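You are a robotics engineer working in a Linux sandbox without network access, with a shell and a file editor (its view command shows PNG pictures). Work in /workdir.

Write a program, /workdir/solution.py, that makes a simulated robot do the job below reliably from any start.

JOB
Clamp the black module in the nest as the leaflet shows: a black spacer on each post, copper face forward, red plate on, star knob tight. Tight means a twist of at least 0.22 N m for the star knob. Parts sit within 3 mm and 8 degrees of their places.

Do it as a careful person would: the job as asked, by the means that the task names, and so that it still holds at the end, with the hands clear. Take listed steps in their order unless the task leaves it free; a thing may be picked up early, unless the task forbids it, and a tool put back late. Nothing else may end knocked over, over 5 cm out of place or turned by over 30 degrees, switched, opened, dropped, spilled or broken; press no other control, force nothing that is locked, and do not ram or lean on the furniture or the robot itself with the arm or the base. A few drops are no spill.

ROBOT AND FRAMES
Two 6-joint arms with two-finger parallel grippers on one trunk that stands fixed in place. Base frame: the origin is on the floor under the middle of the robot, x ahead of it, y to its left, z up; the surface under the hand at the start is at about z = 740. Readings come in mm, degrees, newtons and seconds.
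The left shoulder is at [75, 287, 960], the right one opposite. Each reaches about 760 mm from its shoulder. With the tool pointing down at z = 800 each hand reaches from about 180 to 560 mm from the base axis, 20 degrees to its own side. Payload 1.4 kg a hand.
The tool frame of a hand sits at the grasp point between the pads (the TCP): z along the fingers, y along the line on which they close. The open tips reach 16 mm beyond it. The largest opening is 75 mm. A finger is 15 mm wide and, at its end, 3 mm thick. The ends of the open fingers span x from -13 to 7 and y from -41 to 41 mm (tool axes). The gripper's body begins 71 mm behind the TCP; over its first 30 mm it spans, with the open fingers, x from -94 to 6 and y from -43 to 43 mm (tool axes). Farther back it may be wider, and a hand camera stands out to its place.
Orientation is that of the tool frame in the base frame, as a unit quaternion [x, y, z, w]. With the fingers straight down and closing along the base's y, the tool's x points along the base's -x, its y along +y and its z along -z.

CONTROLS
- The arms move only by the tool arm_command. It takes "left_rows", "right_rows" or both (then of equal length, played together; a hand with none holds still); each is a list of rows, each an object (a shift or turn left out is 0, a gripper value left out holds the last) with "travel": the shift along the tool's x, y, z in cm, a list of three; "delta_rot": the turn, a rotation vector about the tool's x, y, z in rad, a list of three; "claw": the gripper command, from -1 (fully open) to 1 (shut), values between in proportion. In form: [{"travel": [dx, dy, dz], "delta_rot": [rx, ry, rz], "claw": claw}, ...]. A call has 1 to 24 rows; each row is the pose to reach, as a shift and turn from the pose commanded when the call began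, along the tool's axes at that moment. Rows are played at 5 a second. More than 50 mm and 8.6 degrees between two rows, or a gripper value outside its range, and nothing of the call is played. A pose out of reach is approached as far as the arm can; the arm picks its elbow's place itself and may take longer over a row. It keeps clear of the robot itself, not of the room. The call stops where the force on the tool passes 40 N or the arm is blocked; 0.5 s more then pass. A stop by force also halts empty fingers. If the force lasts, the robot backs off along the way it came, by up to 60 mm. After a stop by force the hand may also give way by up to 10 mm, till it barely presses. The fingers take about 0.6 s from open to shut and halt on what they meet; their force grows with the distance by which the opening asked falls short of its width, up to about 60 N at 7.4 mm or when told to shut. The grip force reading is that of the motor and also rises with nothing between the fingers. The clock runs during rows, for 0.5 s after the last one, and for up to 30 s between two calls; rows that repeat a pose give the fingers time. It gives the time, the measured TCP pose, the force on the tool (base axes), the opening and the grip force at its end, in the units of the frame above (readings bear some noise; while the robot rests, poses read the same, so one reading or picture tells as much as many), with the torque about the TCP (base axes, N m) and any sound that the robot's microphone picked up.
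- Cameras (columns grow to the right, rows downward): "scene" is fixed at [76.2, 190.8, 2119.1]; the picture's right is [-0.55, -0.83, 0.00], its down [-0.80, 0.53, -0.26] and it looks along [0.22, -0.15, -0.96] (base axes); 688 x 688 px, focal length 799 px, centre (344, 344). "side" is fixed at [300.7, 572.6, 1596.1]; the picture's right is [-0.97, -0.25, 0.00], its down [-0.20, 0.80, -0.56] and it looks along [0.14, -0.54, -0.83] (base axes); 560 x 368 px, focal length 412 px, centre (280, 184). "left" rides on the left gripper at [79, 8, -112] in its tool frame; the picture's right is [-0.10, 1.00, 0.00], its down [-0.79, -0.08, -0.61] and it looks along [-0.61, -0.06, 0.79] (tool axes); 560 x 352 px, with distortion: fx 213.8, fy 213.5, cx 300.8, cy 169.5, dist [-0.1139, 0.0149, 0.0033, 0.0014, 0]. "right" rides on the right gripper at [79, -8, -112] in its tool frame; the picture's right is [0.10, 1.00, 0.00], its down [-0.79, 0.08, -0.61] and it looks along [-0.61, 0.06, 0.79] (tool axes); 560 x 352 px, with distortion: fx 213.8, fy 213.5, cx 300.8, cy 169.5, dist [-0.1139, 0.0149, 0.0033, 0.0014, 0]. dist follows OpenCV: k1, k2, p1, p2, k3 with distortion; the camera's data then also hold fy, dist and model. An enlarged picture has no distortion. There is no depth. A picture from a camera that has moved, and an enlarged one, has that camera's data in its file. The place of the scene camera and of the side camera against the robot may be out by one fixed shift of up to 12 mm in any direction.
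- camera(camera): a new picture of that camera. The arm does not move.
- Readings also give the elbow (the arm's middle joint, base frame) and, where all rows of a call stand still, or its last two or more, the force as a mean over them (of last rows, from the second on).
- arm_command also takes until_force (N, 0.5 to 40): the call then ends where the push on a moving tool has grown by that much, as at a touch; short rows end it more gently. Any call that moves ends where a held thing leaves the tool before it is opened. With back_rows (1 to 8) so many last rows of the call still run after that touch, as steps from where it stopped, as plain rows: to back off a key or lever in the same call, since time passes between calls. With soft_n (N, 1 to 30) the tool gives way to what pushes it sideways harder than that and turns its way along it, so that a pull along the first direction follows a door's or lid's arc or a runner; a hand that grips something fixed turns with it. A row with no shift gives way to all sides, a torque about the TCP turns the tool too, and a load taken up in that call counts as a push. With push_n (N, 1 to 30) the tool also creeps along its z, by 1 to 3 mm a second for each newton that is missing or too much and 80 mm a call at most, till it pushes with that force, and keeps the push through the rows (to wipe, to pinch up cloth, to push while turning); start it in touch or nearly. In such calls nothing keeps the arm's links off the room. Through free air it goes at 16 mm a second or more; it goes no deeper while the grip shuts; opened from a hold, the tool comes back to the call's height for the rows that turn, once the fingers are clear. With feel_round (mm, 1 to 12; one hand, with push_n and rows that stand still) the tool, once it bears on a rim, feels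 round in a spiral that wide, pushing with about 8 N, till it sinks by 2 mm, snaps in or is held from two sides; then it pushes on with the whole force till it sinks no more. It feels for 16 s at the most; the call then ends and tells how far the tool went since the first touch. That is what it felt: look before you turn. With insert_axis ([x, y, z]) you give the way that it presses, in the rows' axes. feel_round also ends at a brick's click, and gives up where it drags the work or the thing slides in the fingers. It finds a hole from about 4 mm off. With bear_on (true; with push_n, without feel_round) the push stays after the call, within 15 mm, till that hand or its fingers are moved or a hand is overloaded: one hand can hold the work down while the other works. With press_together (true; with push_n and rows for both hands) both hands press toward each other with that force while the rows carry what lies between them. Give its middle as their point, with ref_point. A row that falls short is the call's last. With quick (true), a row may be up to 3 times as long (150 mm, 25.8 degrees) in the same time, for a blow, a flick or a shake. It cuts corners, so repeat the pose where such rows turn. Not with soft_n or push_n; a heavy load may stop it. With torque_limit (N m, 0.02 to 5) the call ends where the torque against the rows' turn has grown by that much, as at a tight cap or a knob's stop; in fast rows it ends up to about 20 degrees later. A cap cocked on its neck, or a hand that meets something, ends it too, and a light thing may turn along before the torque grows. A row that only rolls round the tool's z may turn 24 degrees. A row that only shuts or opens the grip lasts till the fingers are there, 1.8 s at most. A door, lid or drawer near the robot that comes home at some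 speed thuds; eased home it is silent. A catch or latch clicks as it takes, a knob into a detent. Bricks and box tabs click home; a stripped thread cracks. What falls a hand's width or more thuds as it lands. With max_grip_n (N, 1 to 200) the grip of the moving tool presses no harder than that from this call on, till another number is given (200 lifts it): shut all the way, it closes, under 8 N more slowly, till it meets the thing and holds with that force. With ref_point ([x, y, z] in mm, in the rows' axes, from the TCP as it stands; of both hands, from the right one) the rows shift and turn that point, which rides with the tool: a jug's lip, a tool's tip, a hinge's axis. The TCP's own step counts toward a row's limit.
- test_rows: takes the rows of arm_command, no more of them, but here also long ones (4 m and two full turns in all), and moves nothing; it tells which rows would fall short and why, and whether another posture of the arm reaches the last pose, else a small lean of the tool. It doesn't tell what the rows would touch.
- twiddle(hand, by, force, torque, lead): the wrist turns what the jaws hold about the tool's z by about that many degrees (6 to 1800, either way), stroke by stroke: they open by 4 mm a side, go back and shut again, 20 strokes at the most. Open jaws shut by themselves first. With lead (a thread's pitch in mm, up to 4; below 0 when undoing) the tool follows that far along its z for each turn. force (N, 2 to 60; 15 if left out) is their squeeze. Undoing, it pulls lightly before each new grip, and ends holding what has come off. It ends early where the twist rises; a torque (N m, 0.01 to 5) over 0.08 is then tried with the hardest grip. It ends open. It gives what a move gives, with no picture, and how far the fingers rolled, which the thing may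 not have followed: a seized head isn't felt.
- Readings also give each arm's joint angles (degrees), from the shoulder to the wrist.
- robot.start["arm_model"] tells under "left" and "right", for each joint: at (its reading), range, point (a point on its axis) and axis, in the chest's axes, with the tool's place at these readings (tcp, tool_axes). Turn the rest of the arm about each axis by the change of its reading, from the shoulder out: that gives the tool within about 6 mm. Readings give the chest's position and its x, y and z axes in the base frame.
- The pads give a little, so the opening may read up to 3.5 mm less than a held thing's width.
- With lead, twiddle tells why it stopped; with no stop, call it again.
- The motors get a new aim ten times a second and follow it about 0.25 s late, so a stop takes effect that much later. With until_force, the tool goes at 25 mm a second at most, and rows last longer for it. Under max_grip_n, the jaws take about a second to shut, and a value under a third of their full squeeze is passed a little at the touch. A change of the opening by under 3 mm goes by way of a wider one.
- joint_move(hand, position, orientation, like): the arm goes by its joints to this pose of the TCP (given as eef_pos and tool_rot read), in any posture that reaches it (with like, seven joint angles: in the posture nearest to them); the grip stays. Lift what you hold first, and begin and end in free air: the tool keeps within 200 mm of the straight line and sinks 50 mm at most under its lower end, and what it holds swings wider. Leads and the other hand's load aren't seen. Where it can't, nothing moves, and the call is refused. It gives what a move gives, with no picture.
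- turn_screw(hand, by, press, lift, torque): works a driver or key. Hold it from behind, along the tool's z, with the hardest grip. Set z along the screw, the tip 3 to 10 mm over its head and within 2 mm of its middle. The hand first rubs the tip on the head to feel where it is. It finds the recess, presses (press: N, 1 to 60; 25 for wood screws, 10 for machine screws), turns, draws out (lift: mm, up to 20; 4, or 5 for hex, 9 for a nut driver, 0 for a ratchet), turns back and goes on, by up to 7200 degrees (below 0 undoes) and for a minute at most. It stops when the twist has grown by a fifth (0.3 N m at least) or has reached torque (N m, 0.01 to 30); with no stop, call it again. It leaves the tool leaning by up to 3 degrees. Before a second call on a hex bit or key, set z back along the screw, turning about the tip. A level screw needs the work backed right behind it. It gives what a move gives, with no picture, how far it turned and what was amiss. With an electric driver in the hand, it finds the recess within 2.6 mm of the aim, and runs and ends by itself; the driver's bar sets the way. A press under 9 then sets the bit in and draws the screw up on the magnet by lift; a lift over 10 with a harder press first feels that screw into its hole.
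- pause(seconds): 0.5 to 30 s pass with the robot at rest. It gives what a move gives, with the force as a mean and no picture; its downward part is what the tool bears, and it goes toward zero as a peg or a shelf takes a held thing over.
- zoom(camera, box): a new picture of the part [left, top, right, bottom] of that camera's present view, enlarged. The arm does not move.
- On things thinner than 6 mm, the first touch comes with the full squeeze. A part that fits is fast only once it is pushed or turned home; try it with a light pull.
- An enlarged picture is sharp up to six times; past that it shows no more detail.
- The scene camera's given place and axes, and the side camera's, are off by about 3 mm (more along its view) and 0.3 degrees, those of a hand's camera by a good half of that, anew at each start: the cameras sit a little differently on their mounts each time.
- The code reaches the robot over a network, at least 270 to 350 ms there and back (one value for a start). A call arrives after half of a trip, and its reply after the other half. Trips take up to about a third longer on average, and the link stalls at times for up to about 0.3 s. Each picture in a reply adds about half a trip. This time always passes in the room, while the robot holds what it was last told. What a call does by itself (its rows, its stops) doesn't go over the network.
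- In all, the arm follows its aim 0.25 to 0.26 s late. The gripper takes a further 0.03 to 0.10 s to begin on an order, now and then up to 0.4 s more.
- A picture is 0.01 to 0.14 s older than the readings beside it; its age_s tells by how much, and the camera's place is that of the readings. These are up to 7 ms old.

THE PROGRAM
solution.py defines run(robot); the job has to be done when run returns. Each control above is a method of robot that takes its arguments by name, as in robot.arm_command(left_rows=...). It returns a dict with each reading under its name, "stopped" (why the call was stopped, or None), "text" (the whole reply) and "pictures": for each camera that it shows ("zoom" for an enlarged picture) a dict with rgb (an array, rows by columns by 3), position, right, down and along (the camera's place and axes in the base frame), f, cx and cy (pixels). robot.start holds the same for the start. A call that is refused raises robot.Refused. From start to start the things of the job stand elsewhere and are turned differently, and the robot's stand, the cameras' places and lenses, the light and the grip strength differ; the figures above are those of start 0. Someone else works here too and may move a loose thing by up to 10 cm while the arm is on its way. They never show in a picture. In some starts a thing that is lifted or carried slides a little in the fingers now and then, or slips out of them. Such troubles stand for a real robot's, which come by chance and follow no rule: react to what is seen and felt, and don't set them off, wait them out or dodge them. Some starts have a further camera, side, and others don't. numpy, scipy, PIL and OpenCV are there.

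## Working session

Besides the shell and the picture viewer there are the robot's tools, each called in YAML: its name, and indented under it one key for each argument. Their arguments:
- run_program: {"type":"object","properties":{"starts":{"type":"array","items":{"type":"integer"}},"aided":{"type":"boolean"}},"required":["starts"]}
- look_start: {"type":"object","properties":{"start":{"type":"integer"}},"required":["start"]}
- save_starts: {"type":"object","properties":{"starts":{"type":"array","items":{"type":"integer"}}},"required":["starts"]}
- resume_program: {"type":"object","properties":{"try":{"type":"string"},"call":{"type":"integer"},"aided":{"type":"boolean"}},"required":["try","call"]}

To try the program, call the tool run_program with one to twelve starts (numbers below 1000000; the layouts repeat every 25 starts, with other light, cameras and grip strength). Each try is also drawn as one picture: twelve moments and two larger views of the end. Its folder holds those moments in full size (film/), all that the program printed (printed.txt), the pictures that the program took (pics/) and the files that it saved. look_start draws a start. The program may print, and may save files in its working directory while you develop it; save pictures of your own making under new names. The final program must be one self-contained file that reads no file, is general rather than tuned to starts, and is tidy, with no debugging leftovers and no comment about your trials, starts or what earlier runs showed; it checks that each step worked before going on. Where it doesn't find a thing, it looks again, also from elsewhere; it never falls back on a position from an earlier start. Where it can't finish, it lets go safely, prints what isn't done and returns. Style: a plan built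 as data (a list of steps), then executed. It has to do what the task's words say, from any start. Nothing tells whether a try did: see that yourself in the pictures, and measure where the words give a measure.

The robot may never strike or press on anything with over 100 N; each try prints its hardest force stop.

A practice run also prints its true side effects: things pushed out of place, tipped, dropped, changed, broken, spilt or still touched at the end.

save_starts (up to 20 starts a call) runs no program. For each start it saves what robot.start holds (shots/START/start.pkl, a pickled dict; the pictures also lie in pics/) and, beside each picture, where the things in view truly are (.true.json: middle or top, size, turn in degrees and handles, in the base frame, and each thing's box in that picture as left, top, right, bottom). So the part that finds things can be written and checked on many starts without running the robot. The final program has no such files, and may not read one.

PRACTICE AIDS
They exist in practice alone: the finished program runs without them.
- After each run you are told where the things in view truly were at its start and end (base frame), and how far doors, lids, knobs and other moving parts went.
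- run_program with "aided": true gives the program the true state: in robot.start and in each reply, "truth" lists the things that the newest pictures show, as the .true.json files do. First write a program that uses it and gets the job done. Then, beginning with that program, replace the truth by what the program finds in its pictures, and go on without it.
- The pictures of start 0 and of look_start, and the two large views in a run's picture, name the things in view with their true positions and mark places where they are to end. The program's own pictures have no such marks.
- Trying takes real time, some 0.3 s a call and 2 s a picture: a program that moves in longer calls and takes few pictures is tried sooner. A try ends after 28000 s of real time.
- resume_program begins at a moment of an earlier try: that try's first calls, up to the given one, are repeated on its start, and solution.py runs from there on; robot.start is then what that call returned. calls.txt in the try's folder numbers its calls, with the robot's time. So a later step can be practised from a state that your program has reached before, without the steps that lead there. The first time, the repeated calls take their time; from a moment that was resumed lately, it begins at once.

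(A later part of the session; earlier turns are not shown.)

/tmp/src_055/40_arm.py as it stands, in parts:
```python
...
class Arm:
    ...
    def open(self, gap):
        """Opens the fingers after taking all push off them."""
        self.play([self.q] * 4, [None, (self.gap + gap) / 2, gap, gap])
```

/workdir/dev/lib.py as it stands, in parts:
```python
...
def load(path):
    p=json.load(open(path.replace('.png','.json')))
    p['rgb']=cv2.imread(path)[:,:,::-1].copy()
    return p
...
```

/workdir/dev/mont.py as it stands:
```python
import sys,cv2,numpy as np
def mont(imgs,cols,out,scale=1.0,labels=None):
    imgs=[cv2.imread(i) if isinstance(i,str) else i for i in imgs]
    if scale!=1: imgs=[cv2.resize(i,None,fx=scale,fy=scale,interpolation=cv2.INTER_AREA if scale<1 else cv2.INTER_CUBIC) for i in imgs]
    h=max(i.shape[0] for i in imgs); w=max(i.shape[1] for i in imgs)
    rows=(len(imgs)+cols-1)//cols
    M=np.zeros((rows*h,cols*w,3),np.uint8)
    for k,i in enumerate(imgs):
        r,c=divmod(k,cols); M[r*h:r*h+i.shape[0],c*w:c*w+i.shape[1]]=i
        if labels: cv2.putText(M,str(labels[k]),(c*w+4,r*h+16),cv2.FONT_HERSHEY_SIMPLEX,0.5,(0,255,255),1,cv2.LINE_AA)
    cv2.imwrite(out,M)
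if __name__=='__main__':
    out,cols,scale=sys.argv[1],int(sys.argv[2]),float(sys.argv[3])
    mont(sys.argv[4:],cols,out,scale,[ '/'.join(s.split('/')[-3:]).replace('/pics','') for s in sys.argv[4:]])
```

```bash
cd /workdir; cat src/70_skills.py
```

```text
# ---------------------------------------------------------------- skills

HOLD_SIGMA = spread((1.5, 0.6, 1.5), (0.4, 0.8, 0.4))
SLID_SIGMA = HOLD_SIGMA * (4, 1.5, 4, 2, 12, 2)
PECKS = [(0, 0), (0, 0), (0, -1.7), (1.5, -0.8), (-1.5, -0.8), (1.5, 0.8), (-1.5, 0.8), (0, 1.7)]
TIGHT, GUARD = 0.55, 0.9


class Worker:
    def __init__(self, robot):
        self.robot, self.bench = robot, Bench()
        self.arms = [Arm(robot, name) for name in ("left", "right")]
        self.cameras = [Camera(robot, name) for name in ("scene", "side") if name in robot.start["pictures"]]
        self.busy, self.searches = None, 0

    # ---- moving

    def nearest_arm(self, point):
        """The arm to send to a point; the working one is spared a change for a small gain."""
        return min(self.arms, key=lambda arm: norm(point - arm.chain.base) - 50 * (arm is self.busy))

    def park(self):
        """Draws the working arm back beside its shoulder, out of the other's way and the cameras' view."""
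        arm = self.busy
        if arm is not None:
            turn = np.sign(arm.chain.base[1]) * 65 * DEG
            self.travel(arm, pose(pointing(turn, 0), arm.chain.base + 215 * np.array([np.cos(turn), np.sin(turn), 0])))
        self.busy = None

    def rise(self, arm):
        lowest = apply(arm.T, hand_points(0))[:, 2].min()
        if arm.held is not None:
            lowest = min(lowest, arm.held.kind.heights(arm.T @ arm.grip).min())
        tops = [thing.kind.heights(thing.T).max() for thing in self.bench.things
                if thing.kind in (KNOB, MODULE) and thing is not arm.held]
        clear = max([CARRY_Z] + [top + 12 for top in tops])
        if lowest < clear - 3:
            arm.line(shift(z=clear - lowest) @ arm.T, 18)

    def travel(self, arm, goal, gap=None):
        """Moves an arm by a free way, and lets it come to rest the longer the farther it went."""
        if self.busy is not arm:
            self.park()
        self.busy = arm
        path, gaps = route(self.bench, arm, goal, gap)
        resting = len(path) // 4
        arm.play(arm.leading(path + path[-1:] * resting), gaps + gaps[-1:] * resting)
        if not arm.command_known:
            with suppress(self.robot.Refused):
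                arm.jump(arm.readings(goal))

    # ---- looking

    def in_the_way(self, arm, *but):
        """All that a hand's camera may see besides the given things."""
        scene = [(fingers(arm.gap, UNKNOWN, 1.0), arm.T)] + self.bench.scene(arm.held, *but)
        if arm.held is not None and arm.held not in but:
            scene.append((arm.held.kind.solids, arm.T @ arm.grip))
        return scene

    def survey_from(self, arm):
        self.bench.survey(arm.look(), arm.look, [(fingers(arm.gap, UNKNOWN, 6.0), arm.T)])

    def survey_room(self, camera):
        self.park()
        self.bench.survey(camera.picture(), camera.picture)

    def overlook(self, arm, target, rank=0):
        """Brings a hand's camera to one of the places from which it looks down on a point."""
        options = viewpoints(self.bench, arm, target)
        if not len(options):
            raise Trouble("no place to look from")
        eyes = (options @ arm.mount)[:, :3, 3] - target
        order = np.argsort(np.hypot(*eyes[:, :2].T) - eyes[:, 2] + 40 * np.abs(arm.roughly(options)[:, 5]))
        self.travel(arm, options[order[rank * len(order) // 3]], 60)

    def survey_near(self, target):
        arm = self.nearest_arm(target)
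        self.overlook(arm, target, self.searches % 3)
        self.survey_from(arm)

    @staticmethod
    def look_until(found, looks):
        for look, where in looks:
            if not found():
                try:
                    look(where)
                except Trouble as trouble:
                    print(f"While searching: {trouble}")

    def search(self):
        """Looks for the parts that are not accounted for, from one place after another."""
        bench = self.bench
        looks = [(self.survey_near, np.r_[bench.fallen[kind][:2], TABLE_Z])
                 for kind in bench.missing() if kind in bench.fallen]
        if not looks and self.busy is not None:
            looks.append((self.survey_from, self.busy))
        looks.append((self.survey_room, self.cameras[0]))
        looks += [(self.survey_near, apply(bench.nest.T, (x, -50, 0))) for x in (-280, -90, 90, 280)]
        self.look_until(lambda: not bench.missing(), looks)
        self.searches += bool(bench.fallen)
        for kind in bench.missing():
            bench.fallen.setdefault(kind, bench.nest.T[:3, 3])

    def calibrate(self, arm):
        """Learns where the arm and its fingers truly are, from views of the nest in unlike postures."""
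        nest = self.bench.nest
        options = viewpoints(self.bench, arm, apply(nest.T, (0, 0, 25)))
        postures, tried, views = arm.roughly(options), [], []
        while len(arm.sightings) < 5 and len(tried) < min(9, len(options)):
            apart = np.linalg.norm(postures[:, None] - postures[tried], axis=2)
            slack = arm.chain.slack(arm.roughly(options))
            tried.append((apart.min(1) * (slack > 7) if tried else slack).argmax())
            self.travel(arm, options[tried[-1]], 60)
            doubt = 20 if len(arm.sightings) > 1 else 45
            view = arm.look(np.r_[nest.cage(doubt / 2), apply(arm.T, [(0, -45, 0), (0, 45, 0)])])
            others = self.in_the_way(arm)[:1]
            guesses = [shift(*view.T[:3, 2] * deeper) @ nest.T @ upright(0, 0, 0, yaw * DEG)
                       for deeper in (-doubt / 2, 0, doubt / 2) for yaw in (-4, 0, 4)]
            found = sweep(view, NEST.solids, guesses, others, int(doubt * view.f / 200))
            fit = Fit([view], NEST.solids, found, spread(20, 4), others, reaches=(16, 10, 6, 3, 3))
            if fit.share > 0.55 and fit.count > 60:
                arm.sightings.append((arm.q.copy(), nest.T @ inv(fit.T) @ view.T))
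                arm.calibrate()
            view.T = arm.mount
            views.append(view)
        if len(arm.sightings) < 3:
            raise Trouble(f"the {arm.name} hand's camera does not find the nest")
        if views:
            arm.mount = inv(Fit(views, fingers(arm.gap), np.eye(4), spread(2, 0.001), reaches=(8, 5, 3)).T) @ arm.mount
            arm.calibrate()

    def sight(self, arm, thing, T, reach):
        """Where the hand's camera sees a loose thing that should lie within reach of pose T.

        A thing that was seen a moment ago and is now hidden behind another keeps its pose.
        """
        view, kind = arm.look(thing.cage(reach + 4, T)), thing.kind
        others, yaws = self.in_the_way(arm, thing), (-6, 0, 6)
        if reach > 8:
            whole = view.inside(view.project(apply(T, kind.corners))).all()
            fit, agrees = self.bench.locate(view, kind, T, yaws, reach, others, trust=1.15 if whole else 2)
        elif len(Outline(view, kind.solids, T, others).points) < 24:
            return T
        else:
            tilt = 3 if tilt_of(T @ inv(kind.rest(T))) > DEG else 0.5
            fit = Fit([view], kind.solids, T, spread(2, (tilt, tilt, 1 if kind.shows_yaw(T) else 0.01)), others,
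                      (20, 10, 5, 3, 3), kind.footing(T))
            if fit.share < 0.8:
                fit = max(fit, self.bench.match(view, kind, T, yaws, reach, others), key=lambda fit: fit.merit)
            agrees = 1.0 if fit.share > 0.8 else agreement(view, kind.solids, fit.T, others)
        note("sight", [(round(fit.share, 2), fit.count, round(agrees, 2))])
        shaded = reach <= 8 and agrees > 0.97
        if fit.share < (0.35 if shaded else 0.55) or fit.count < 12 or agrees < (0.78 if reach > 8 else 0.6):
            self.bench.lose(thing, T)
            raise Trouble(f"the {kind.name} is not where it was seen")
        return kind.levelled(fit.T)

    def resight(self, arm, thing):
        """Where a loose part is seen before it is touched; None if it lies otherwise than was planned for.

        Views from unlike postures differ a little, so the leeway grows with each surprise in a row.
        """
        seen, planned = self.sight(arm, thing, thing.T, 30), thing.T
        thing.T = thing.kind.settled(seen)
        change = between(planned, thing.T)
        expected = norm(change[:3]) < 8 + 5 * thing.surprises and norm(change[3:]) < 12 * DEG
        thing.surprises = 0 if expected else thing.surprises + 1
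        return seen if expected else None

    def sight_nest(self, arm, T, doubt, view=None):
        """Refines the nest's pose as the hand's camera sees it, by its own edges and the parts on its posts."""
        nest = self.bench.nest
        view = view or arm.look(nest.cage(0, T))
        on_posts = [thing for thing in self.bench.things if thing.fixed and thing.kind in (SPACER, PLATE)]
        solids = NEST.solids + [solid.moved(inv(nest.T) @ thing.T) for thing in on_posts for solid in thing.kind.solids]
        others = [(part, T @ inv(nest.T) @ at) for part, at in self.bench.scene(arm.held, nest, *on_posts)]
        others += self.in_the_way(arm, *[thing for thing in self.bench.things if thing is not arm.held])
        fit = Fit([view], solids, T, spread(doubt, 0.4), others, (8, 5, 3, 2) if doubt < 2 else (14, 8, 5, 3, 2))
        return fit.T if fit.share > 0.5 else T

    def sight_held(self, arm):
        """Measures how the part sits in the fingers, in which it may have slid or swung."""
        thing, guess = arm.held, arm.T @ arm.grip
        view, solids, others = arm.look(thing.cage(6, guess)), thing.kind.solids, self.in_the_way(arm, thing)
        fit = Fit([view], solids, guess, HOLD_SIGMA, others, (22, 12, 6, 3, 3), arm.T)
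        if fit.share < 0.95:
            slides = [arm.T @ nudge([0, 0, out, 0, swing * DEG, 0]) @ arm.grip
                      for out in (0, 6) for swing in range(-24, 25, 6)]
            found = sweep(view, solids, slides, others, int(view.f / 16))
            wide = Fit([view], solids, guess, SLID_SIGMA, others, (16, 10, 6, 3, 3), arm.T, found)
            if wide.share > fit.share + 0.05 and wide.count > 0.8 * fit.count:
                fit = wide
        if fit.share < 0.4:
            raise Trouble(f"the {thing.kind.name} does not sit well in the fingers")
        arm.grip = inv(arm.T) @ fit.T

    def confirm(self, arm, thing):
        """Checks that a part stands at its place in the nest, from a second and third side if need be."""
        nest, kind = self.bench.nest, thing.kind
        for rank in range(3):
            if rank:
                self.overlook(arm, thing.T[:3, 3], rank - 1)
            view = arm.look(np.r_[nest.cage(0), thing.cage(0)])
            moved = self.sight_nest(arm, nest.T, 3, view) @ inv(nest.T)
            others = self.in_the_way(arm)[:1] + [(solids, moved @ T) for solids, T in self.bench.scene(thing)]
            place = moved @ thing.T
            fits = [Fit([view], kind.solids, place @ upright(0, 0, 0, yaw * DEG), spread(1.5, (1, 1, 3)), others)
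                    for yaw in (range(0, 60, 10) if kind is KNOB else [0])]
            fit = max(fits, key=lambda fit: fit.count * fit.share)
            off = fit.T[:3, 3] - place[:3, 3]
            note("confirm", off, fit.share, fit.count, agreement(view, kind.solids, fit.T, others))
            if fit.share > 0.55 and norm(off) < 2.5 and agreement(view, kind.solids, fit.T, others) > 0.75:
                return
        raise Trouble(f"the {kind.name} is not seen at its place")

    def keep(self, arm, thing):
        """Counts a part as in its place only if it is seen there."""
        try:
            self.confirm(arm, thing)
        except Trouble:
            self.bench.lose(thing, thing.T)
            raise

    # ---- handling

    def pick(self, transfer):
        """Grips a part and lifts it; False if it turned out to lie otherwise, so that the grip must be chosen anew."""
        arm, thing, grip = transfer.arm, transfer.thing, transfer.grip
        kind, width = thing.kind, transfer.width
        above = shift(z=CARRY_Z - TABLE_Z) @ thing.T @ grip
        self.travel(arm, above, widest_gap(self.bench, above, width + OPENING, width + OPENING + 20))
        seen = self.resight(arm, thing)
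        if seen is None or arm.chain.slack(arm.roughly(thing.T @ grip)) < 0:
            return False
        rest, gap = kind.rest(seen), roomiest_gap(self.bench, thing, thing.T @ grip, width)
        hover = shift(*rest[2, :3] * (kind.heights(rest).max() + 6 - apply(rest @ grip, FINGER)[:, 2].min())) @ grip
        arm.line(seen @ hover, gap=gap)
        seen = self.sight(arm, thing, seen, 8)
        if abs(between(arm.T, seen @ hover)[1]) > (gap - width) / 2 - 3.5:
            arm.reach(seen @ hover, 1.5)
        arm.line(seen @ shift(*rest[2, :3] * 2) @ grip, 8)
        arm.reach(seen @ grip, 1.0)
        seen = self.sight(arm, thing, seen, 5)
        arm.reach(seen @ grip, 2.5)
        off = between(arm.T, seen @ grip)
        if norm(off[:3]) > 7:
            raise Trouble(f"the fingers do not get round the {kind.name}")
        arm.play([arm.command] * 5, [(gap + width) / 2, width, 0, 0, 0])
        note("shut", off / [1, 1, 1, DEG, DEG, DEG], arm.gap)
        if abs(arm.gap - width + 1) > 4.5:
            raise Trouble(f"the fingers closed to {arm.gap:.0f} mm on the {kind.name}")
        arm.held = thing
        arm.grip = arm.first_grip = nudge(off * (1, 0, 1, 0, 1, 0)) @ inv(grip)
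        self.rise(arm)
        return True

    def draw_in(self, arm, spacer, grip):
        """Draws a spacer toward the arm under one fingertip, and looks how far it has followed."""
        tool = spacer.T @ grip
        self.travel(arm, shift(z=CARRY_Z - TABLE_Z) @ drawn(tool, DRAW / 2) @ tool, HOOK_GAP)
        seen = self.resight(arm, spacer)
        if seen is None:
            return
        arm.line(shift(z=14) @ seen @ grip)
        tool = self.sight(arm, spacer, seen, 8) @ grip
        arm.reach(shift(z=12) @ tool, 1.5)
        arm.line(shift(z=-8) @ tool, 4)
        arm.follow([shift(z=-8) @ drawn(tool, DRAW * part) @ tool for part in eased(20)])
        note("drawn", (arm.T - drawn(tool, DRAW) @ tool)[:3, 3], arm.force)
        spacer.T = drawn(tool, FOLLOWS * DRAW) @ spacer.T
        self.rise(arm)
        self.resight(arm, spacer)

    def let_go(self, arm):
        arm.held = None
        arm.open(min(arm.gap + OPENING + 1.5, 75))
        self.rise(arm)

    def lower(self, arm, goal):
        """Lowers the held part at a free pose; tells whether the table holds it back there."""
        tool = goal @ inv(arm.first_grip)
        self.rise(arm)
        self.travel(arm, shift(z=CARRY_Z - TABLE_Z) @ tool)
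        arm.line(shift(z=14) @ tool)
        for depth in range(2, 20, 5):
            arm.line(shift(z=-depth) @ tool, 4)
            note("setting", depth, arm.T[2, 3] - tool[2, 3], arm.force)
            if arm.T[2, 3] - tool[2, 3] > 3 - depth:
                return True
        return False

    def set_down(self, arm, goal):
        """Leaves the held part at a free pose, or where it came from if nothing bears it there."""
        if self.lower(arm, goal):
            arm.held.T = arm.held.kind.settled(goal)
        else:
            self.bench.spots = self.bench.spots[np.hypot(*(self.bench.spots - goal[:3, 3]).T[:2]) > 80]
            self.lower(arm, arm.held.T)
        self.let_go(arm)

    def fetch(self, kind, goal):
        """Takes a loose part into a hand that can bring it to its goal."""
        for _ in range(10):
            if not self.bench.loose(kind):
                raise Trouble(f"no {kind.name} is to be seen")
            transfer = choose(self.bench, self.arms, self.bench.loose(kind), goal)
            hooking = kind is SPACER and transfer.cost > EASY and choose_hook(self.bench, self.arms, transfer.thing)
            if hooking:
                note("hook", hooking[0].name, transfer.cost, transfer.thing.T[:3, 3])
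                self.draw_in(*hooking)
                continue
            if not np.isfinite(transfer.cost):
                self.bench.lose(transfer.thing, transfer.thing.T)
                raise Trouble(f"no grip brings the {kind.name} to its place")
            arm, tool = transfer.arm, transfer.thing.T @ transfer.grip
            note("transfer", kind.name, arm.name, transfer.final, round(np.arccos(-tool[2, 2]) / DEG), transfer.cost, transfer.thing.T[:3, 3], transfer.thing.T[2, :3] * 10)
            try:
                picked = self.pick(transfer)
            except Trouble:
                arm.failed_at += [arm.roughly(tool)] * (arm.held is None)
                raise
            if picked and transfer.final:
                return transfer
            if picked:
                self.set_down(arm, transfer.goal)
        raise Trouble(f"the {kind.name} cannot be brought within reach")

    def insert(self, arm, place, entry):
        """Lowers the held part onto its place in the nest, which it first meets at the entry height above it."""
        nest, drift = self.bench.nest.T, np.zeros(2)

        def error():
            return (inv(nest) @ arm.T @ arm.grip - place)[:3, 3]

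        def tool(x, y, height):
            return nest @ shift(x, y, height) @ place @ inv(arm.grip)

        def sink(aim, height):
            """Lowers the part without turning the hand; tells whether it got there."""
            arm.line(shift(*nest[:3, :3] @ (np.r_[aim, height] - error())) @ arm.T, 3.5)
            note("down", error(), arm.force)
            return error()[2] < max(height + 3.5, 3)

        def shaken_down(height):
            arm.wiggle(1.0)
            note("wiggled", error(), arm.force)
            return error()[2] < max(height + 3.5, 3)

        self.travel(arm, tool(0, 0, max(CARRY_Z - (nest @ place)[2, 3], entry + 14)))
        for offset in np.array(PECKS):
            self.sight_held(arm)
            slid = between(arm.first_grip, arm.grip)
            if norm(slid[:3]) > 9 or norm(slid[3:]) > 8 * DEG:
                raise Trouble(f"the {arm.held.kind.name} has slid in the fingers")
            nest, aim = self.sight_nest(arm, nest, 4), offset - drift
            arm.reach(tool(*aim, entry + 6), 1.5)
            nest = self.sight_nest(arm, nest, 1.5)
            note("above", error(), aim)
            arm.trim(arm.grip[:3, 3], tool(*aim, entry + 6))
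            note("trimmed", error() - (*aim, 0))
            height, going = entry - 7, sink(aim, entry - 7)
            if not going:
                drift = np.clip(drift + 0.5 * (error()[:2] - offset), -2, 2)
            while (going or shaken_down(height)) and height > -3:
                height = max(error()[2] - 11, -3)
                going = sink(offset, height)
            self.sight_held(arm)
            note("seen", error(), arm.force)
            if error()[2] < 3.5 and norm(error()[:2]) < 4.5:
                return
            arm.line(shift(z=entry + 14 - error()[2]) @ arm.T, 8)
        raise Trouble(f"the {arm.held.kind.name} does not go down onto its place")

    def recover(self):
        """Brings the working hand up empty, with what it held set down where it came from."""
        arm = self.busy
        if arm is None:
            return
        if arm.held is not None and arm.gap < EMPTY:
            self.bench.lose(arm.held, arm.T @ arm.grip)
            arm.held = None
        if arm.held is not None:
            arm.failed_at.append(arm.roughly(arm.held.T @ inv(arm.first_grip)))
            self.set_down(arm, arm.held.T)
        elif arm.shut and arm.gap > EMPTY:
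            self.let_go(arm)
        else:
            self.rise(arm)
            arm.open(widest_gap(self.bench, arm.T, 20, 60))

    # ---- the steps of the job

    def prepare(self):
        """Parks both arms, finds the nest and the parts, and calibrates the arms."""
        for arm in self.arms:
            self.busy = arm
            self.park()
        looks = [(self.survey_room, camera) for camera in self.cameras]
        looks += [(self.survey_near, np.array([400, y, TABLE_Z])) for y in (0, 150, -150)]
        self.look_until(lambda: self.bench.nest is not None, looks)
        if self.bench.nest is None:
            self.searches += 1
            raise Trouble("the nest is not to be seen")
        for arm in self.arms:
            self.calibrate(arm)

    def put(self, kind, place, met_at, early=0.0):
        """Brings a part to its place in the nest, which it meets at one height; it may slide the last early mm."""
        bench = self.bench
        goal = bench.nest.T @ shift(*place)
        if kind in bench.missing() and kind in bench.fallen and norm((bench.fallen[kind] - goal[:3, 3])[:2]) < 40:
            bench.things.append(Thing(kind, goal, fixed=True))
            with suppress(Trouble):
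                return self.keep(self.nearest_arm(goal[:3, 3]), bench.things[-1])
        if bench.missing():
            self.search()
        transfer = self.fetch(kind, shift(z=early) @ goal)
        arm, thing = transfer.arm, transfer.thing
        self.insert(arm, inv(bench.nest.T) @ transfer.goal, met_at - place[2] - early)
        thing.T, thing.fixed = shift(z=-early) @ transfer.goal, True
        self.let_go(arm)
        self.keep(arm, thing)

    def tighten(self):
        """Runs the knob down its stud, stroke by stroke, until the twist has risen to TIGHT."""
        knob = next(thing for thing in self.bench.things if thing.kind is KNOB)
        seat = self.bench.nest.T @ shift(*STUD, PLATE_TOP)
        options = {arm: stroke_costs(self.bench, arm, knob, seat) for arm in self.arms}
        arm = min(options, key=lambda arm: options[arm].min())
        grip = GRIPS[KNOB].T[np.unravel_index(options[arm].argmin(), options[arm].shape)]
        height, gap = knob.T[2, 3] - seat[2, 3], 2 * KNOB.radius + OPENING

        def tool(turn, lift=0.0):
            return seat @ upright(0, 0, height + lift, -turn) @ grip

        def turned():
            return -yaw_of(inv(seat) @ arm.T @ inv(grip))

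        def twist():
            return (arm.moment + np.cross(arm.T[:3, 3] - seat[:3, 3], arm.force) / 1000)[2]

        def arc(first, last, lift=0.0):
            return [tool(turn, lift) for turn in np.linspace(first, last, 2 + int(abs(last - first) / (6.8 * DEG)))[1:]]

        self.travel(arm, tool(0, 30), gap)
        seat = self.sight_nest(arm, self.bench.nest.T, 3) @ shift(*STUD, PLATE_TOP)
        arm.line(tool(0, 2), 6)
        arm.reach(tool(0), 1.5)
        arm.play([arm.command] * 3, [30, 0, 0])
        felt = 0.0
        for stroke in range(70):
            if abs(arm.gap - 37) > 6:
                raise Trouble(f"the fingers closed to {arm.gap:.0f} mm on the knob")
            marks = np.linspace(0, STROKE, 2 if height > 0 and felt < 0.3 else 4)
            for first, last in zip(marks, marks[1:]):
                try:
                    arm.follow(arc(first, last, -4 if stroke % 12 < 2 else 0), torque_limit=GUARD)
                except Trouble:
                    arm.follow([tool(turned() + 3 * DEG)] * 2)
                    break
                note("twist", stroke, last / DEG, turned() / DEG, float(twist()), arm.gap, (inv(seat) @ arm.T @ inv(grip))[:3, 3] - (0, 0, height))
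                if twist() > TIGHT:
                    break
            felt = twist()
            height = max(height - PITCH * turned() / (2 * np.pi), 0)
            knob.T = seat @ shift(z=height)
            if felt > TIGHT:
                break
            back = arm.leading([arm.readings(T) for T in arc(turned(), 0)])
            arm.play([arm.q] * 4 + back + back[-1:] * 3, [None, gap, gap, gap] + [gap] * len(back) + [30, 0, 0])
        else:
            raise Trouble("the knob does not become tight")
        self.let_go(arm)
        knob.T = self.bench.nest.T @ shift(*STUD, PLATE_TOP)
        self.confirm(arm, knob)

    def finish(self):
        """Checks the plate once more and takes the hands clear."""
        self.confirm(self.busy or self.arms[0], next(thing for thing in self.bench.things if thing.kind is PLATE))
        self.park()
```

```bash
cd /workdir; cat src/60_planner.py src/80_plan.py; cat dev/st.py dev/pic.py dev/resurvey.py dev/debug.py; ls runs/055_start238/pics | head -20
```

```text
# ---------------------------------------------------------------- choosing grips and ways

CARRY_Z = TABLE_Z + STUD_TOP + 10
LEANS = [(tilt, 0) for tilt in (0, 10, 20, 27, 33, 38)]
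FAR_LEANS = [(tilt, 0) for tilt in (44, 50, 55, 59)]
QUARTER_TURN_LEANS = [(35, -20), (-30, 20)]
OPENING = 11.0
STROKE = 60 * DEG
RELAY_COST, EASY = 6.0, 30.0
HOOK_GAP, DRAW, FOLLOWS = 40.0, 90.0, 0.75
FINGER = np.r_[fingers(0)[2].points, filled(fingers(0)[2:3], 4.5), filled(fingers(0)[3:], 13)]
CARRIAGE = filled([box((-94, 6), (26, 28), (-70, -52), BLACK)], 13)
CAMERA = Solid([(x, y, z) for x, z in ((101.5, -123), (89, -107), (71, -120), (84, -136)) for y in (-21, 21)], BLACK)
BODY = np.r_[filled([box((-94, 6), (-46, 46), (-101, -54), BLACK), box((-15, 75), (-8, 8), (-130, -118), BLACK)], 18),
             CAMERA.points, filled([CAMERA], 14)]
WRIST = np.array([(-out, u, v) for out in (50, 70, 90) for u, v in circle(0, 0, 32, 10)])


def hand_points(gap):
    finger = np.r_[FINGER, CARRIAGE] + (0, gap / 2, 0)
    return np.r_[finger, finger * (1, -1, 1), BODY]


def placed(Ts, points):
    """The points under each of many poses."""
    return points @ np.swapaxes(Ts[..., :3, :3], -1, -2) + Ts[..., None, :3, 3]


def occupied(arm, Ts, points):
    """The hand's points under many tool poses, and those of the wrist, which does not roll with the tool."""
    unroll = Rotation.from_rotvec(np.outer(arm.roughly(Ts)[:, 5], (0, 0, 1))).as_matrix()
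    return np.concatenate([placed(Ts, points), placed(Ts, WRIST @ unroll + arm.chain.wrist)], 1)


class Grips:
    """The ways to hold a kind: tool poses in its frame, for each side and lean.

    A side is a rest of the kind (its number), the hand's turn (degrees), the width gripped, the place of the
    fingertips and a cost of taking it so. A lean is the hand's tilt (degrees) and how far beyond that place it grips.
    """

    def __init__(self, kind, sides, leans):
        rests, _, self.widths, _, self.costs = (np.array(column) for column in zip(*sides))
        self.hands, self.standing = np.array([hand_points(width + OPENING) for width in self.widths]), rests == 0
        self.alike = np.eye(len(sides), dtype=bool) | np.outer(self.standing, self.standing) & (kind.period < np.pi)
        self.centred = np.array([beyond == 0 for _, beyond in leans])
        self.T = np.array([[inv(kind.rests[rest]) @ self.grip(turn * DEG, tips, tilt * DEG, beyond)
                            for tilt, beyond in leans]
                           for rest, turn, _, tips, _ in sides])

    @staticmethod
    def grip(turn, tips, tilt, beyond):
        R = pointing(turn, tilt)
        pinch = R @ (-2, 0, 9) - rot([0, 0, turn])[:, 0] * beyond
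        return pose(R, np.subtract(tips, (*pinch[:2], (FINGER @ R.T)[:, 2].min())))


GRIPS = {
    SPACER: Grips(SPACER, [(0, turn, 22, (0, 0, 3.5), 0) for turn in range(0, 360, 15)]
                  + [(1, turn, 22 if turn % 180 else 16, (0, 0, 3.5), 0) for turn in range(0, 360, 90)],
                  LEANS + [(-20, 0)]),
    KNOB: Grips(KNOB, [(0, turn, 35, (0, 0, 21.5), np.inf if turn % 60 else 0) for turn in range(0, 360, 15)]
                + [(rest, turn, 38.5, (0, y, 10), 0) for rest, y in ((1, -9), (2, -11)) for turn in (90, 270)],
                LEANS + FAR_LEANS + [(-33, 0)]),
    PLATE: Grips(PLATE, [(0, turn, 60 if turn % 180 else 10, (0, -10, 8.5), 0) for turn in range(0, 360, 90)],
                 LEANS + FAR_LEANS),
    MODULE: Grips(MODULE, [(rest, turn, 20, (0, 0, 21.5), 0) for rest in (0, 1) for turn in (0, 180)]
                  + [(rest, turn, 42, tips, cost) for rest in (2, 3) for turn in (0, 180)
                     for tips, cost in (((0, 0, 3.5), 0), ((-22, 0, 12), 25), ((22, 0, 12), 25))],
                  LEANS + FAR_LEANS + QUARTER_TURN_LEANS)}


def hook(turn, side):
    """The tool pose, rolled onto one side, in which the lower finger lies over a spacer's far rim."""
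    R = pointing(turn, 65 * DEG) @ rot([0, 0, side * np.pi / 2])
    return pose(R, rot([0, 0, turn]) @ (18, 0, 14) - R @ (0, -side * (HOOK_GAP / 2 + 2.6), 16))


HOOKS = np.array([hook(turn * DEG, side) for turn in range(0, 360, 15) for side in (-1, 1)])


def drawn(tool, distance):
    """The level shift by a distance against the way in which the fingers point."""
    return shift(*-distance * tool[:2, 2] / norm(tool[:2, 2]))


def crampedness(room, slack):
    return 30 / np.clip(room, 1, 15) + 60 / np.clip(slack, 1, 25)


def costs(bench, arm, thing, T):
    """What each grip costs with a thing at pose T: inf where it is out of reach or has no room."""
    grips = GRIPS[thing.kind]
    tools = T @ grips.T
    lift = CARRY_Z - thing.kind.heights(T).min()
    q = arm.roughly(tools)
    slack = np.minimum(arm.chain.slack(q), arm.chain.slack(arm.roughly(shift(z=lift) @ tools)))
    room = (tools[..., 2, :3] @ BODY.T + tools[..., 2, 3:]).min(-1) - TABLE_Z - 4
    closes_level = np.abs((thing.kind.rest(T) @ grips.T)[..., 2, 1]) < 0.1
    usable = (slack > 3) & (room > 1.5) & closes_level
    if usable.any():
        points = occupied(arm, tools[usable], grips.hands[np.nonzero(usable)[0]])
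        swept = np.concatenate([points + (0, 0, up) for up in (0, 25, lift)], 1)
        room[usable] = np.minimum(room[usable], bench.room(swept, thing))
    tilt = np.arccos(np.clip(-tools[..., 2, 2], -1, 1))
    cost = crampedness(room, slack) + (tilt / (20 * DEG)) ** 2
    for failed in arm.failed_at:
        cost += 10 * (np.abs(q - failed).max(-1) < 8 * DEG)
    return np.where(usable & (room > 1.5), cost + (q[..., 5] / 1.2) ** 2 + 6 * q[..., 4] ** 2, np.inf)


def widest_gap(bench, tool, least, most):
    """The widest opening between two limits for which the hand has room."""
    gaps = np.minimum(np.linspace(most, least, 6), 75)
    return max(gaps, key=lambda gap: min(bench.room(apply(tool, hand_points(gap))), 8))


def roomiest_gap(bench, thing, tool, width):
    """The opening that keeps the fingers farthest both from a thing of this width and from its neighbours."""
    def clearance(gap):
        points = apply(tool, hand_points(gap))
        return min((gap - width) / 2, bench.room(np.r_[points, points + (0, 0, 25)], thing) + OPENING / 2 - 3)
    return max(np.minimum(width + OPENING + np.arange(0, 11, 2), 75), key=clearance)


def stroke_costs(bench, arm, knob, T):
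    """What each grip on the knob costs at the worst point of a clockwise stroke that begins with it."""
    cost = costs(bench, arm, knob, T)[GRIPS[KNOB].standing]
    return np.max([np.roll(cost, k, 0) for k in range(1 + round(len(cost) * STROKE / (2 * np.pi)))], axis=0)


class Transfer:
    """The cheapest way for one arm to take a thing from one pose and set it down at another."""

    def __init__(self, arm, thing, goal, take, leave, final=False):
        grips = GRIPS[thing.kind]
        total = np.where(grips.alike[..., None], (take + grips.costs[:, None])[:, None] + leave, np.inf)
        first, second, lean = np.unravel_index(total.argmin(), total.shape)
        self.arm, self.thing, self.cost, self.final = arm, thing, total.min(), final
        self.grip, self.width = grips.T[first, lean], grips.widths[first]
        self.goal = goal @ grips.T[second, lean] @ inv(self.grip)


def free_poses(bench, thing):
    """Poses on the table where a thing can be set down for a new grip.

    A fallen one may also be stood up or put on end, and a spacer left on its rim to drop flat.
    """
    kind, now = thing.kind, thing.kind.rest(thing.T)
    rests = [rest for rest in kind.rests
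             if rest is now or tilt_of(now) > 1 and (rest[2, 2] > 0.2 or abs(rest[2, 0]) > 0.5)]
    if kind is SPACER and tilt_of(now) > 1:
        rests.append(kind.grounded((35, 0, 0)))
    stances = [upright(0, 0, TABLE_Z, yaw * DEG) @ rest for rest in rests
               for yaw in (range(0, 360, 20) if kind.period > np.pi or tilt_of(rest) > 0.1 else [0])]
    body, spots, poses = filled(kind.bulk, 12), [], []
    for x, y, _ in sorted(bench.spots, key=lambda spot: np.hypot(spot[0] - 340, 0.6 * (spot[1] - 0.3 * thing.T[1, 3]))):
        if len(spots) < 14 and all(np.hypot(x - u, y - v) > 40 for u, v in spots):
            Ts = shift(x, y) @ np.array(stances)
            Ts = Ts[bench.room(placed(Ts, body), thing) > 18]
            spots += [(x, y)] * bool(len(Ts))
            poses += list(Ts)
    return poses


def choose(bench, arms, things, goal):
    """The next transfer that brings one of the things to a goal, by way of up to three free poses if need be."""
    def cheapest(transfers):
        return min(transfers, key=lambda transfer: transfer.cost)

    take = {(arm, thing): costs(bench, arm, thing, thing.T) for arm in arms for thing in things}
    leave = {arm: np.where(GRIPS[things[0].kind].centred, costs(bench, arm, things[0], goal), np.inf) for arm in arms}
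    best = cheapest(Transfer(arm, thing, goal, cost, leave[arm], final=True) for (arm, thing), cost in take.items())
    if best.cost < EASY:
        return best
    thing = min(take, key=lambda key: take[key].min())[1]
    relays = [(T, {arm: costs(bench, arm, thing, T) for arm in arms}) for T in free_poses(bench, thing)]
    for _ in range(3 if relays else 0):
        onward = [RELAY_COST + min(Transfer(arm, thing, goal, there[arm], leave[arm]).cost for arm in arms)
                  for _, there in relays]
        best = cheapest([best] + [Transfer(arm, thing, T, take[arm, thing], there[arm] + rest)
                                  for (T, there), rest in zip(relays, onward) for arm in arms])
        leave = {arm: np.min([there[arm] + rest for (_, there), rest in zip(relays, onward)], axis=0) for arm in arms}
    return best


def choose_hook(bench, arms, spacer):
    """An arm and a hook with which a standing spacer can be drawn to where it is easier to grip, or None."""
    def gripping(T):
        return min(costs(bench, arm, spacer, T).min() for arm in arms)

    best, least = None, gripping(spacer.T) - 3
    for arm, grip in itertools.product(arms if tilt_of(spacer.T) < 0.1 else (), HOOKS):
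        shifts = np.array([drawn(spacer.T @ grip, distance) for distance in np.linspace(0, DRAW, 5)])
        tools = np.concatenate([shift(z=height) @ shifts @ spacer.T @ grip for height in (-8, 30, CARRY_Z - TABLE_Z)])
        slack, end = arm.chain.slack(arm.roughly(tools)).min(), drawn(tools[0], FOLLOWS * DRAW) @ spacer.T
        if slack > 3 and any(norm(spot[:2] - end[:2, 3]) < 25 for spot in bench.spots):
            room = min(bench.room(occupied(arm, tools, hand_points(HOOK_GAP)), spacer).min(),
                       bench.room(placed(shifts @ spacer.T, SPACER.corners), spacer).min())
            cost = crampedness(room, slack) + min(gripping(end), 40) if room > 3 else np.inf
            if cost < least:
                best, least = (arm, spacer, grip), cost
    return best


def sweeping(arm, corners):
    """True poses from corner to corner, with the joints turning evenly and the height changing evenly."""
    Ts = []
    for A, B in zip(corners, corners[1:]):
        first, last = arm.readings(A), arm.readings(B)
        count = 2 + int(max(norm(A[:3, 3] - B[:3, 3]) / 26, np.abs(last - first).max() / (5.5 * DEG)))
        for part in eased(count):
            T = arm.truly(first + (last - first) * part)
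            Ts.append(shift(z=A[2, 3] + (B[2, 3] - A[2, 3]) * part - T[2, 3]) @ T)
    return np.array(Ts)


def route(bench, arm, goal, gap=None):
    """Readings and openings along a free way from where the arm is to a true pose.

    The fingers change to the given opening once there is room for it. The way may lead out of a tight spot.
    """
    def room_along(Ts, opening):
        points = hand_points(opening)
        if arm.held is not None:
            points = np.r_[points, apply(arm.grip, filled(arm.held.kind.bulk, 12))]
        return bench.room(occupied(arm, Ts, points), arm.held)

    start, ways = arm.T, []
    for back, up in ((0, 0), (30, 20), (70, 30), (120, 50)):
        corners = [start, shift(-back, 0, up) @ start, shift(-back, 0, up) @ goal, goal] if back else [start, goal]
        if min(arm.chain.slack(arm.readings(T)) for T in corners[1:-1] or [goal]) < -2:
            continue
        Ts = sweeping(arm, corners)
        room, change = room_along(Ts, arm.gap), 0
        if gap is not None:
            changed = room_along(Ts, gap)
            change = np.argmax(changed >= np.minimum(room, 8))
            room[change:] = changed[change:]
        leaving = np.logical_and.accumulate((room < 2) & (room > room[0] - 1))
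        room[:-1][leaving[:-1]] = 2
        ways.append((room.min(), Ts, change))
        if room.min() >= np.clip(min(room[0], room[-1]) - 1, 2, 10):
            break
    room, Ts, change = max(ways, key=lambda way: way[0], default=(0, [], 0))
    if room < 2:
        raise Trouble("no free way for the arm")
    return [arm.readings(T) for T in Ts], [None] * change + [gap] * (len(Ts) - change)


def viewpoints(bench, arm, target):
    """Tool poses, clear of everything, from which the hand's camera sees a point."""
    Ts = []
    for yaw, tilt, away in itertools.product(range(-120, 121, 20), (-10, 5, 20, 35), (200, 260, 320)):
        R = pointing(yaw * DEG, tilt * DEG)
        Ts.append(pose(R, target - R @ (arm.mount[:3, 3] + away * np.array([-0.4, 0, 0.917]))))
    Ts = np.array(Ts)
    Ts = Ts[(arm.chain.slack(arm.roughly(Ts)) > 10) & (Ts[:, 2, 3] > CARRY_Z + 35)]
    return Ts[bench.room(occupied(arm, Ts, hand_points(75))) > 39]


# ---------------------------------------------------------------- the plan

Step = namedtuple("Step", "text skill arguments")
ATTEMPTS = 6


def build_plan():
    return [Step("find the nest and calibrate the arms", Worker.prepare, ()),
            *[Step(f"put a spacer on post {n}", Worker.put, (SPACER, (*post, DECK), POST_TOP))
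              for n, post in enumerate(POSTS, 1)],
            Step("put the module in its pocket, copper face forward", Worker.put, (MODULE, POCKET, DECK, 8)),
            Step("put the red plate on", Worker.put, (PLATE, (0, 0, DECK + SPACER.height), STUD_TOP)),
            Step("set the star knob on the stud", Worker.put, (KNOB, (*STUD, PLATE_TOP + THREAD_LENGTH), STUD_TOP)),
            Step("tighten the star knob", Worker.tighten, ()),
            Step("check the plate and take the hands clear", Worker.finish, ())]


def succeeds(robot, what, action, *arguments):
    try:
        action(*arguments)
    except (Trouble, robot.Refused, np.linalg.LinAlgError) as trouble:
        print(f"Trouble ({what}): {trouble}")
        note("TROUBLE", what, trouble)
        return False
    return True


def carry_out(robot, worker, step):
    """Tries a step until it works, and frees the hand after each failure."""
    for _ in range(ATTEMPTS):
        note_step(worker, [other.text for other in build_plan()].index(step.text))
        if succeeds(robot, step.text, step.skill, worker, *step.arguments):
            return True
        freed = any(succeeds(robot, "free the hand", worker.recover) for _ in range(3))
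        if not freed and worker.busy.held is not None:
            break
    return False


def run(robot):
    worker, plan = Worker(robot), build_plan()
    for done, step in enumerate(plan):
        if not carry_out(robot, worker, step):
            succeeds(robot, "take the hands clear", worker.park)
            print("Not done: " + "; ".join(step.text for step in plan[done:]))
            return
    print("The module is clamped and the knob is tight.")
"""exec this: offline access to a saved state"""
import sys,glob,pickle,time,os
os.makedirs('/tmp/off',exist_ok=True); os.chdir('/tmp/off')
exec(''.join(open(f).read() for f in sorted(glob.glob('/workdir/src/*.py'))))
exec(open('/workdir/dev/debug.py').read())
class R: Refused=Exception; start=None
def state(run,n): return load_state(R(),open(f'/workdir/runs/{run}/state{n}.b64').read())[0]
import sys; sys.path.insert(0,'/workdir/dev')
import glob
from mont import mont
def pic(run,clock):
    L=[l.split() for l in open(f'/workdir/runs/{run}/calls.txt') if l[0].isdigit()]
    after=sum(1 for l in L if l[3]=='zoom' and int(l[0])>clock)
    return sorted(glob.glob(f'/workdir/runs/{run}/pics/*_zoom.png'))[-1-after]
if __name__=='__main__':
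    items=[a.split(':') for a in sys.argv[3:]]
    mont([pic(r,int(c)) for r,cs in items for c in cs.split(',')],int(sys.argv[1]),'/tmp/m.png',float(sys.argv[2]),[r[-2:]+' '+c for r,cs in items for c in cs.split(',')])
"""usage: resurvey.py run state clock : replays one survey (the zoom at that clock and the ones after it)"""
exec(open('/workdir/dev/lib.py').read())
import base64,zlib
from pic import pic
os.makedirs('/tmp/rs',exist_ok=True); os.chdir('/tmp/rs'); exec(open('/workdir/dev/debug.py').read()); Fit=_Fit
class R: Refused=Exception; start=None
def replay(run,st,clock,verbose=True):
    w,_=load_state(R,open(f'/workdir/runs/{run}/state{st}.b64').read())
    L={int(l.split()[0]):l for l in open(f'/workdir/runs/{run}/calls.txt') if l[0].isdigit()}
    while L[clock].split()[3]!='zoom': clock+=1
    p0=np.array(load(pic(run,clock))['position']); G=View(load(pic(run,clock))).given; arm=None if p0[2]>1400 else min(w.arms,key=lambda a:norm(between(a.chain.tool(a.chain.joints(G@inv(a.given_mount)))@a.given_mount,G))+1e3*(a.chain.slack(a.chain.joints(G@inv(a.given_mount)))<0)+(a is not w.busy)*.5); cam=arm.name if arm else 'scene'
    def view(c):
        v=View(load(pic(run,c)))
        if arm: arm.q=arm.chain.joints(v.given@inv(arm.given_mount)); v.T=arm.T@arm.mount
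        return v
    whole=view(clock); zooms=[]
    while L.get(clock+1+len(zooms),'0 0 0 0').split()[3]=='zoom': zooms.append(view(clock+1+len(zooms)))
    def closer(points):
        ok=[z for z in zooms if z.inside(z.project(points),-3).mean()>.97]
        return max(ok,key=lambda z:z.f) if ok else whole
    ims=[]; b=w.bench; loc=b.locate
    def locate(view,kind,guess,*a,**k):
        t0=time.time(); fit,ag=loc(view,kind,guess,*a,**k)
        if verbose: print('  ',kind.name,guess[:2,3].round(),'->',fit.T[:3,3].round(),fit.T[2,:3].round(1),f'share {fit.share:.2f} n {fit.count} agrees {ag:.2f} {time.time()-t0:.1f}s')
        if fit.count: ims.append(cv2.resize(draw(view,[fit],k=1),None,fx=420/view.size[0],fy=420/view.size[0],interpolation=cv2.INTER_AREA))
        return fit,ag
    b.locate=locate
    before=list(b.things); t0=time.time()
    b.survey(whole,closer,[(fingers(60,UNKNOWN,6.0),arm.T)] if arm else ())
    print(run,cam,clock,len(zooms),f'{time.time()-t0:.0f}s',[(t.kind.name,t.T[:3,3].round().tolist(),t.T[2,:3].round(2).tolist()) for t in b.things if t not in before],'missing',[k.name for k in b.missing()])
    if ims: mont(ims[:16],4,'/tmp/m.png')
if __name__=='__main__':
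    for c in sys.argv[3:]: replay(sys.argv[1],int(sys.argv[2]),int(c))
import os,time,pickle,sys
np.set_printoptions(suppress=True,precision=1,linewidth=200)
_log=open('log.txt','w'); _n=[0]; _clock=[0]
def note(*a):
    print(f'[{_clock[0]}]',*[round(x,2) if isinstance(x,float) else x for x in a],file=_log,flush=True)
_Fit=Fit
class Fit(_Fit):
    def __init__(self,views,solids,guess,*a,**k):
        _Fit.__init__(self,views,solids,guess,*a,**k)
        fr=sys._getframe(1); who=fr.f_code.co_name
        while who in('match','locate','<listcomp>','<genexpr>'): fr=fr.f_back; who=fr.f_code.co_name
        if who in('identify','find_nest','<genexpr>') or who=='confirm' and solids is KNOB.solids and self.share<.5: return
        _n[0]+=1; v=views[0]
        im=np.ascontiguousarray((255*(v.rgb[:,:,::-1]/255)**.7).astype(np.uint8))
        if self.count:
            i=0
            for o in self.outlines:
                if o.view is v:
                    for p,g in zip(v.project(apply(self.T,o.points)),self.good[i:i+len(o.points)]):
                        cv2.circle(im,tuple(int(x) for x in (p-.5)*16),14,(0,255,0) if g else (255,0,255),-1,cv2.LINE_AA,4)
                i+=len(o.points)
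        cv2.putText(im,f'{_n[0]} {who} {self.share:.2f}',(4,14),0,.5,(0,255,255),1)
        cv2.imwrite(f'f{_n[0]:03d}.jpg',im)
        pickle.dump((v.T,v.f,v.centre,guess,self.T,_clock[0]),open(f'f{_n[0]:03d}.pkl','wb'))
        note(' fit',_n[0],who,self.share,self.count,between(guess,self.T)/[1,1,1,DEG,DEG,DEG])
class _Spy:
    def __init__(s,r): s.r=r; s.start=r.start; s.Refused=r.Refused
    def __getattr__(s,n):
        def f(**k):
            out=getattr(s.r,n)(**k); _clock[0]+=1
            if out.get('stopped'): note('STOPPED',out['stopped'])
            for l in out['text'].split('\n'):
                if any(x in l.lower() for x in('sound','heard','microph','thud','click','crack')): note('SOUND',l)
            return out
        return f
import base64,zlib
_KINDS={k.name:k for k in(NEST,LEAFLET,SPACER,MODULE,PLATE,KNOB)}
_ARM=('errors','mount','given_mount','command','command_known','asked','first_grip','failed_at','shut','q','gap','sightings','grip')
def save_state(w,extra=None):
    st=w.robot.start
    start={k:v for k,v in st.items() if k not in('pictures','truth','text')}
    start['pictures']={c:{**p,'rgb':np.zeros(p['rgb'].shape,np.uint8)} for c,p in st['pictures'].items()}
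    d=dict(start=start,clock=_clock[0],things=[(t.kind.name,t.T,t.fixed) for t in w.bench.things],spots=w.bench.spots,fallen={k.name:v for k,v in w.bench.fallen.items()},busy=w.busy and w.busy.name,extra=extra,
           arms=[{k:getattr(a,k) for k in _ARM} for a in w.arms],held=[w.bench.things.index(a.held) if a.held in w.bench.things else None for a in w.arms])
    open(f'state{_clock[0]}.b64','wb').write(base64.b64encode(zlib.compress(pickle.dumps(d)))); note('STATE',extra)
def load_state(robot,text):
    d=pickle.loads(zlib.decompress(base64.b64decode(text))); r=_Spy(robot); r.start=d['start']; w=Worker(r); _clock[0]=d['clock']
    w.bench.things=[Thing(_KINDS[n],T,f) for n,T,f in d['things']]; w.bench.nest,w.bench.leaflet=w.bench.things[:2]; w.bench.spots=d['spots']; w.bench.fallen={_KINDS[n]:(d['fallen'][n] if isinstance(d['fallen'],dict) else np.array([400.,0,800])) for n in d.get('fallen',())}
    for a,s,h in zip(w.arms,d['arms'],d['held']):
        a.__dict__.update(s); a.held=None if h is None else w.bench.things[h]
        if a.name==d['busy']: w.busy=a
    return w,d['extra']

def note_step(w,i):
    note('STEP',i,build_plan()[i].text); save_state(w,i)
_run=run
def run(robot):
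    global TIGHT,GUARD
    PROBE(robot)
    _run(_Spy(robot))
def PROBE(robot): pass
000_left.json
000_left.png
000_right.json
000_right.png
000_scene.json
000_scene.png
000_side.json
000_side.png
008_zoom.json
008_zoom.png
009_zoom.json
009_zoom.png
010_zoom.json
010_zoom.png
012_zoom.json
012_zoom.png
013_zoom.json
013_zoom.png
014_zoom.json
014_zoom.png
```

```bash
cd /workdir; export OMP_NUM_THREADS=1; python3 - <<'E'
import pickle
d=pickle.load(open('dev/layouts.pkl','rb'))
print(type(d)); k=list(d)[13] if isinstance(d,dict) else 13; print(k,d[k])
E
cat dev/lib.py | head -40; cat shots/13/pics/000_scene.true.json | head -c 1500
```

```text
<class 'dict'>
13 {'nest': array([453.,  27.]), 'leaflet': array([[-3.08309226e-02,  9.99524614e-01,  0.00000000e+00,
         5.32566416e+02],
       [-9.99524614e-01, -3.08309226e-02,  0.00000000e+00,
         3.64883975e+01],
       [ 0.00000000e+00,  0.00000000e+00,  1.00000000e+00,
         7.40000000e+02],
       [ 0.00000000e+00,  0.00000000e+00,  0.00000000e+00,
         1.00000000e+00]]), 'parts': [('module', [330.0, -59.0], -132.0), ('plate', [540.0, -279.0], 76.0), ('spacer', [597.0, 293.0], 143.0), ('spacer', [347.0, 212.0], -140.0), ('spacer', [356.0, 151.0], 127.0), ('spacer', [307.0, 53.0], -30.0), ('knob', [430.0, -209.0], -124.0)]}
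import glob,os,sys,pickle,json,time
_src=''.join(open(f).read() for f in sorted(glob.glob('/workdir/src/*.py')))
exec(compile(_src,'/workdir/build.py','exec'))
open('/workdir/build.py','w').write(_src)
sys.path.insert(0,'/workdir/dev')
from mont import mont
np.set_printoptions(suppress=True,precision=2,linewidth=170)
def load(path):
    p=json.load(open(path.replace('.png','.json')))
    p['rgb']=cv2.imread(path)[:,:,::-1].copy()
    return p
def draw(view,fits=(),k=2,gamma=.7,wire=()):
    im=cv2.resize((255*(view.rgb[:,:,::-1]/255)**gamma).astype(np.uint8),None,fx=k,fy=k,interpolation=cv2.INTER_CUBIC)
    for solids,T in wire:
        for s in solids:
            for e in s.edges:
                if (apply(inv(view.T)@T,e)[:,2]<10).any(): continue
                a,b=np.clip((view.project(apply(T,e))*k-.5)*16,-1e6,1e6).astype(int)
                cv2.line(im,tuple(map(int,a)),tuple(map(int,b)),(255,255,0),1,cv2.LINE_AA,4)
    for f in fits:
        i=0
        for o in f.outlines:
            n=len(o.points)
            if o.view is view:
                for p,g in zip(view.project(apply(f.T,o.points)),f.good[i:i+n]):
                    cv2.circle(im,tuple(int(x) for x in (p*k-.5)*16),20,(0,255,0) if g else (255,0,255),-1,cv2.LINE_AA,4)
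            i+=n
    return im
def Tread(r,h): return pose(Rotation.from_quat(r[h+'_tool_rot']).as_matrix(),r[h+'_eef_pos'])
def fitrec(run,n,skip=0):
    T,f,c,guess,Tf,clock=pickle.load(open(f'/workdir/runs/{run}/f{n:03d}.pkl','rb'))
    L=[l.split() for l in open(f'/workdir/runs/{run}/calls.txt') if l[0].isdigit()]
    after=sum(1 for l in L if l[3]=='zoom' and int(l[0])>clock)
    p=sorted(glob.glob(f'/workdir/runs/{run}/pics/*_zoom.png'))[-1-after]
    v=View(load(p),T); assert abs(v.f-f)<.2,(v.f,f)
    return v,guess,Tf
def fits(run):
    return [(int(l.split()[2]),l.split()[3],int(l.split()[0][1:-1])) for l in open(f'/workdir/runs/{run}/log.txt') if ' fit ' in l]
def wrap(angle, period=2 * np.pi): return (angle + period / 2) % period - period / 2
{"time_s": 0.0, "things": [{"name": "sample module", "centre": [330.0, -59.0, 761.0], "size": [90.0, 20.0, 42.0], "yaw": -132.0, "tilt": 0, "foot_top_z": [740.0, 782.0], "box": [269, 412, 296, 432]}, {"name": "clamp plate", "centre": [540.0, -279.0, 750.0], "size": [156.0, 80.0, 21.0], "yaw": 76.0, "tilt": 0, "foot_top_z": [740.0, 761.0], "box": [368, 515, 433, 622]}, {"name": "nest spacer", "centre": [597.0, 293.0, 748.0], "size": [22.0, 22.0, 16.0], "yaw": 143.0, "tilt": 0, "foot_top_z": [740.0, 756.0], "box": [413, 233, 426, 247]}, {"name": "nest spacer", "centre": [347.0, 212.0, 748.0], "size": [22.0, 22.0, 16.0], "yaw": -140.0, "tilt": 0, "foot_top_z": [740.0, 756.0], "box": [283, 279, 290, 293]}, {"name": "nest spacer", "centre": [356.0, 151.0, 748.0], "size": [22.0, 22.0, 16.0], "yaw": 127.0, "tilt": 0, "foot_top_z": [740.0, 756.0], "box": [282, 311, 295, 325]}, {"name": "nest spacer", "centre": [307.0, 53.0, 748.0], "size": [22.0, 22.0, 16.0], "yaw": -30.0, "tilt": 0, "foot_top_z": [740.0, 756.0], "box": [254, 367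, 268, 380]}, {"name": "star knob", "centre": [430.0, -209.0, 757.0], "size": [41.0, 36.0, 34.0], "yaw": -124.0, "tilt": 0, "foot_top_z": [740.0, 774.0], "box": [322, 515, 347, 539]}, {"name": "nest leaflet", "centre": [626.0, 37.0, 873.0], "size": [420.0, 193.0, 265.0], "yaw": -92.0, "tilt": 0, "foot_top_z": [740.0, 1005.0], "box": [387, 206, 521, 514]}]}
```

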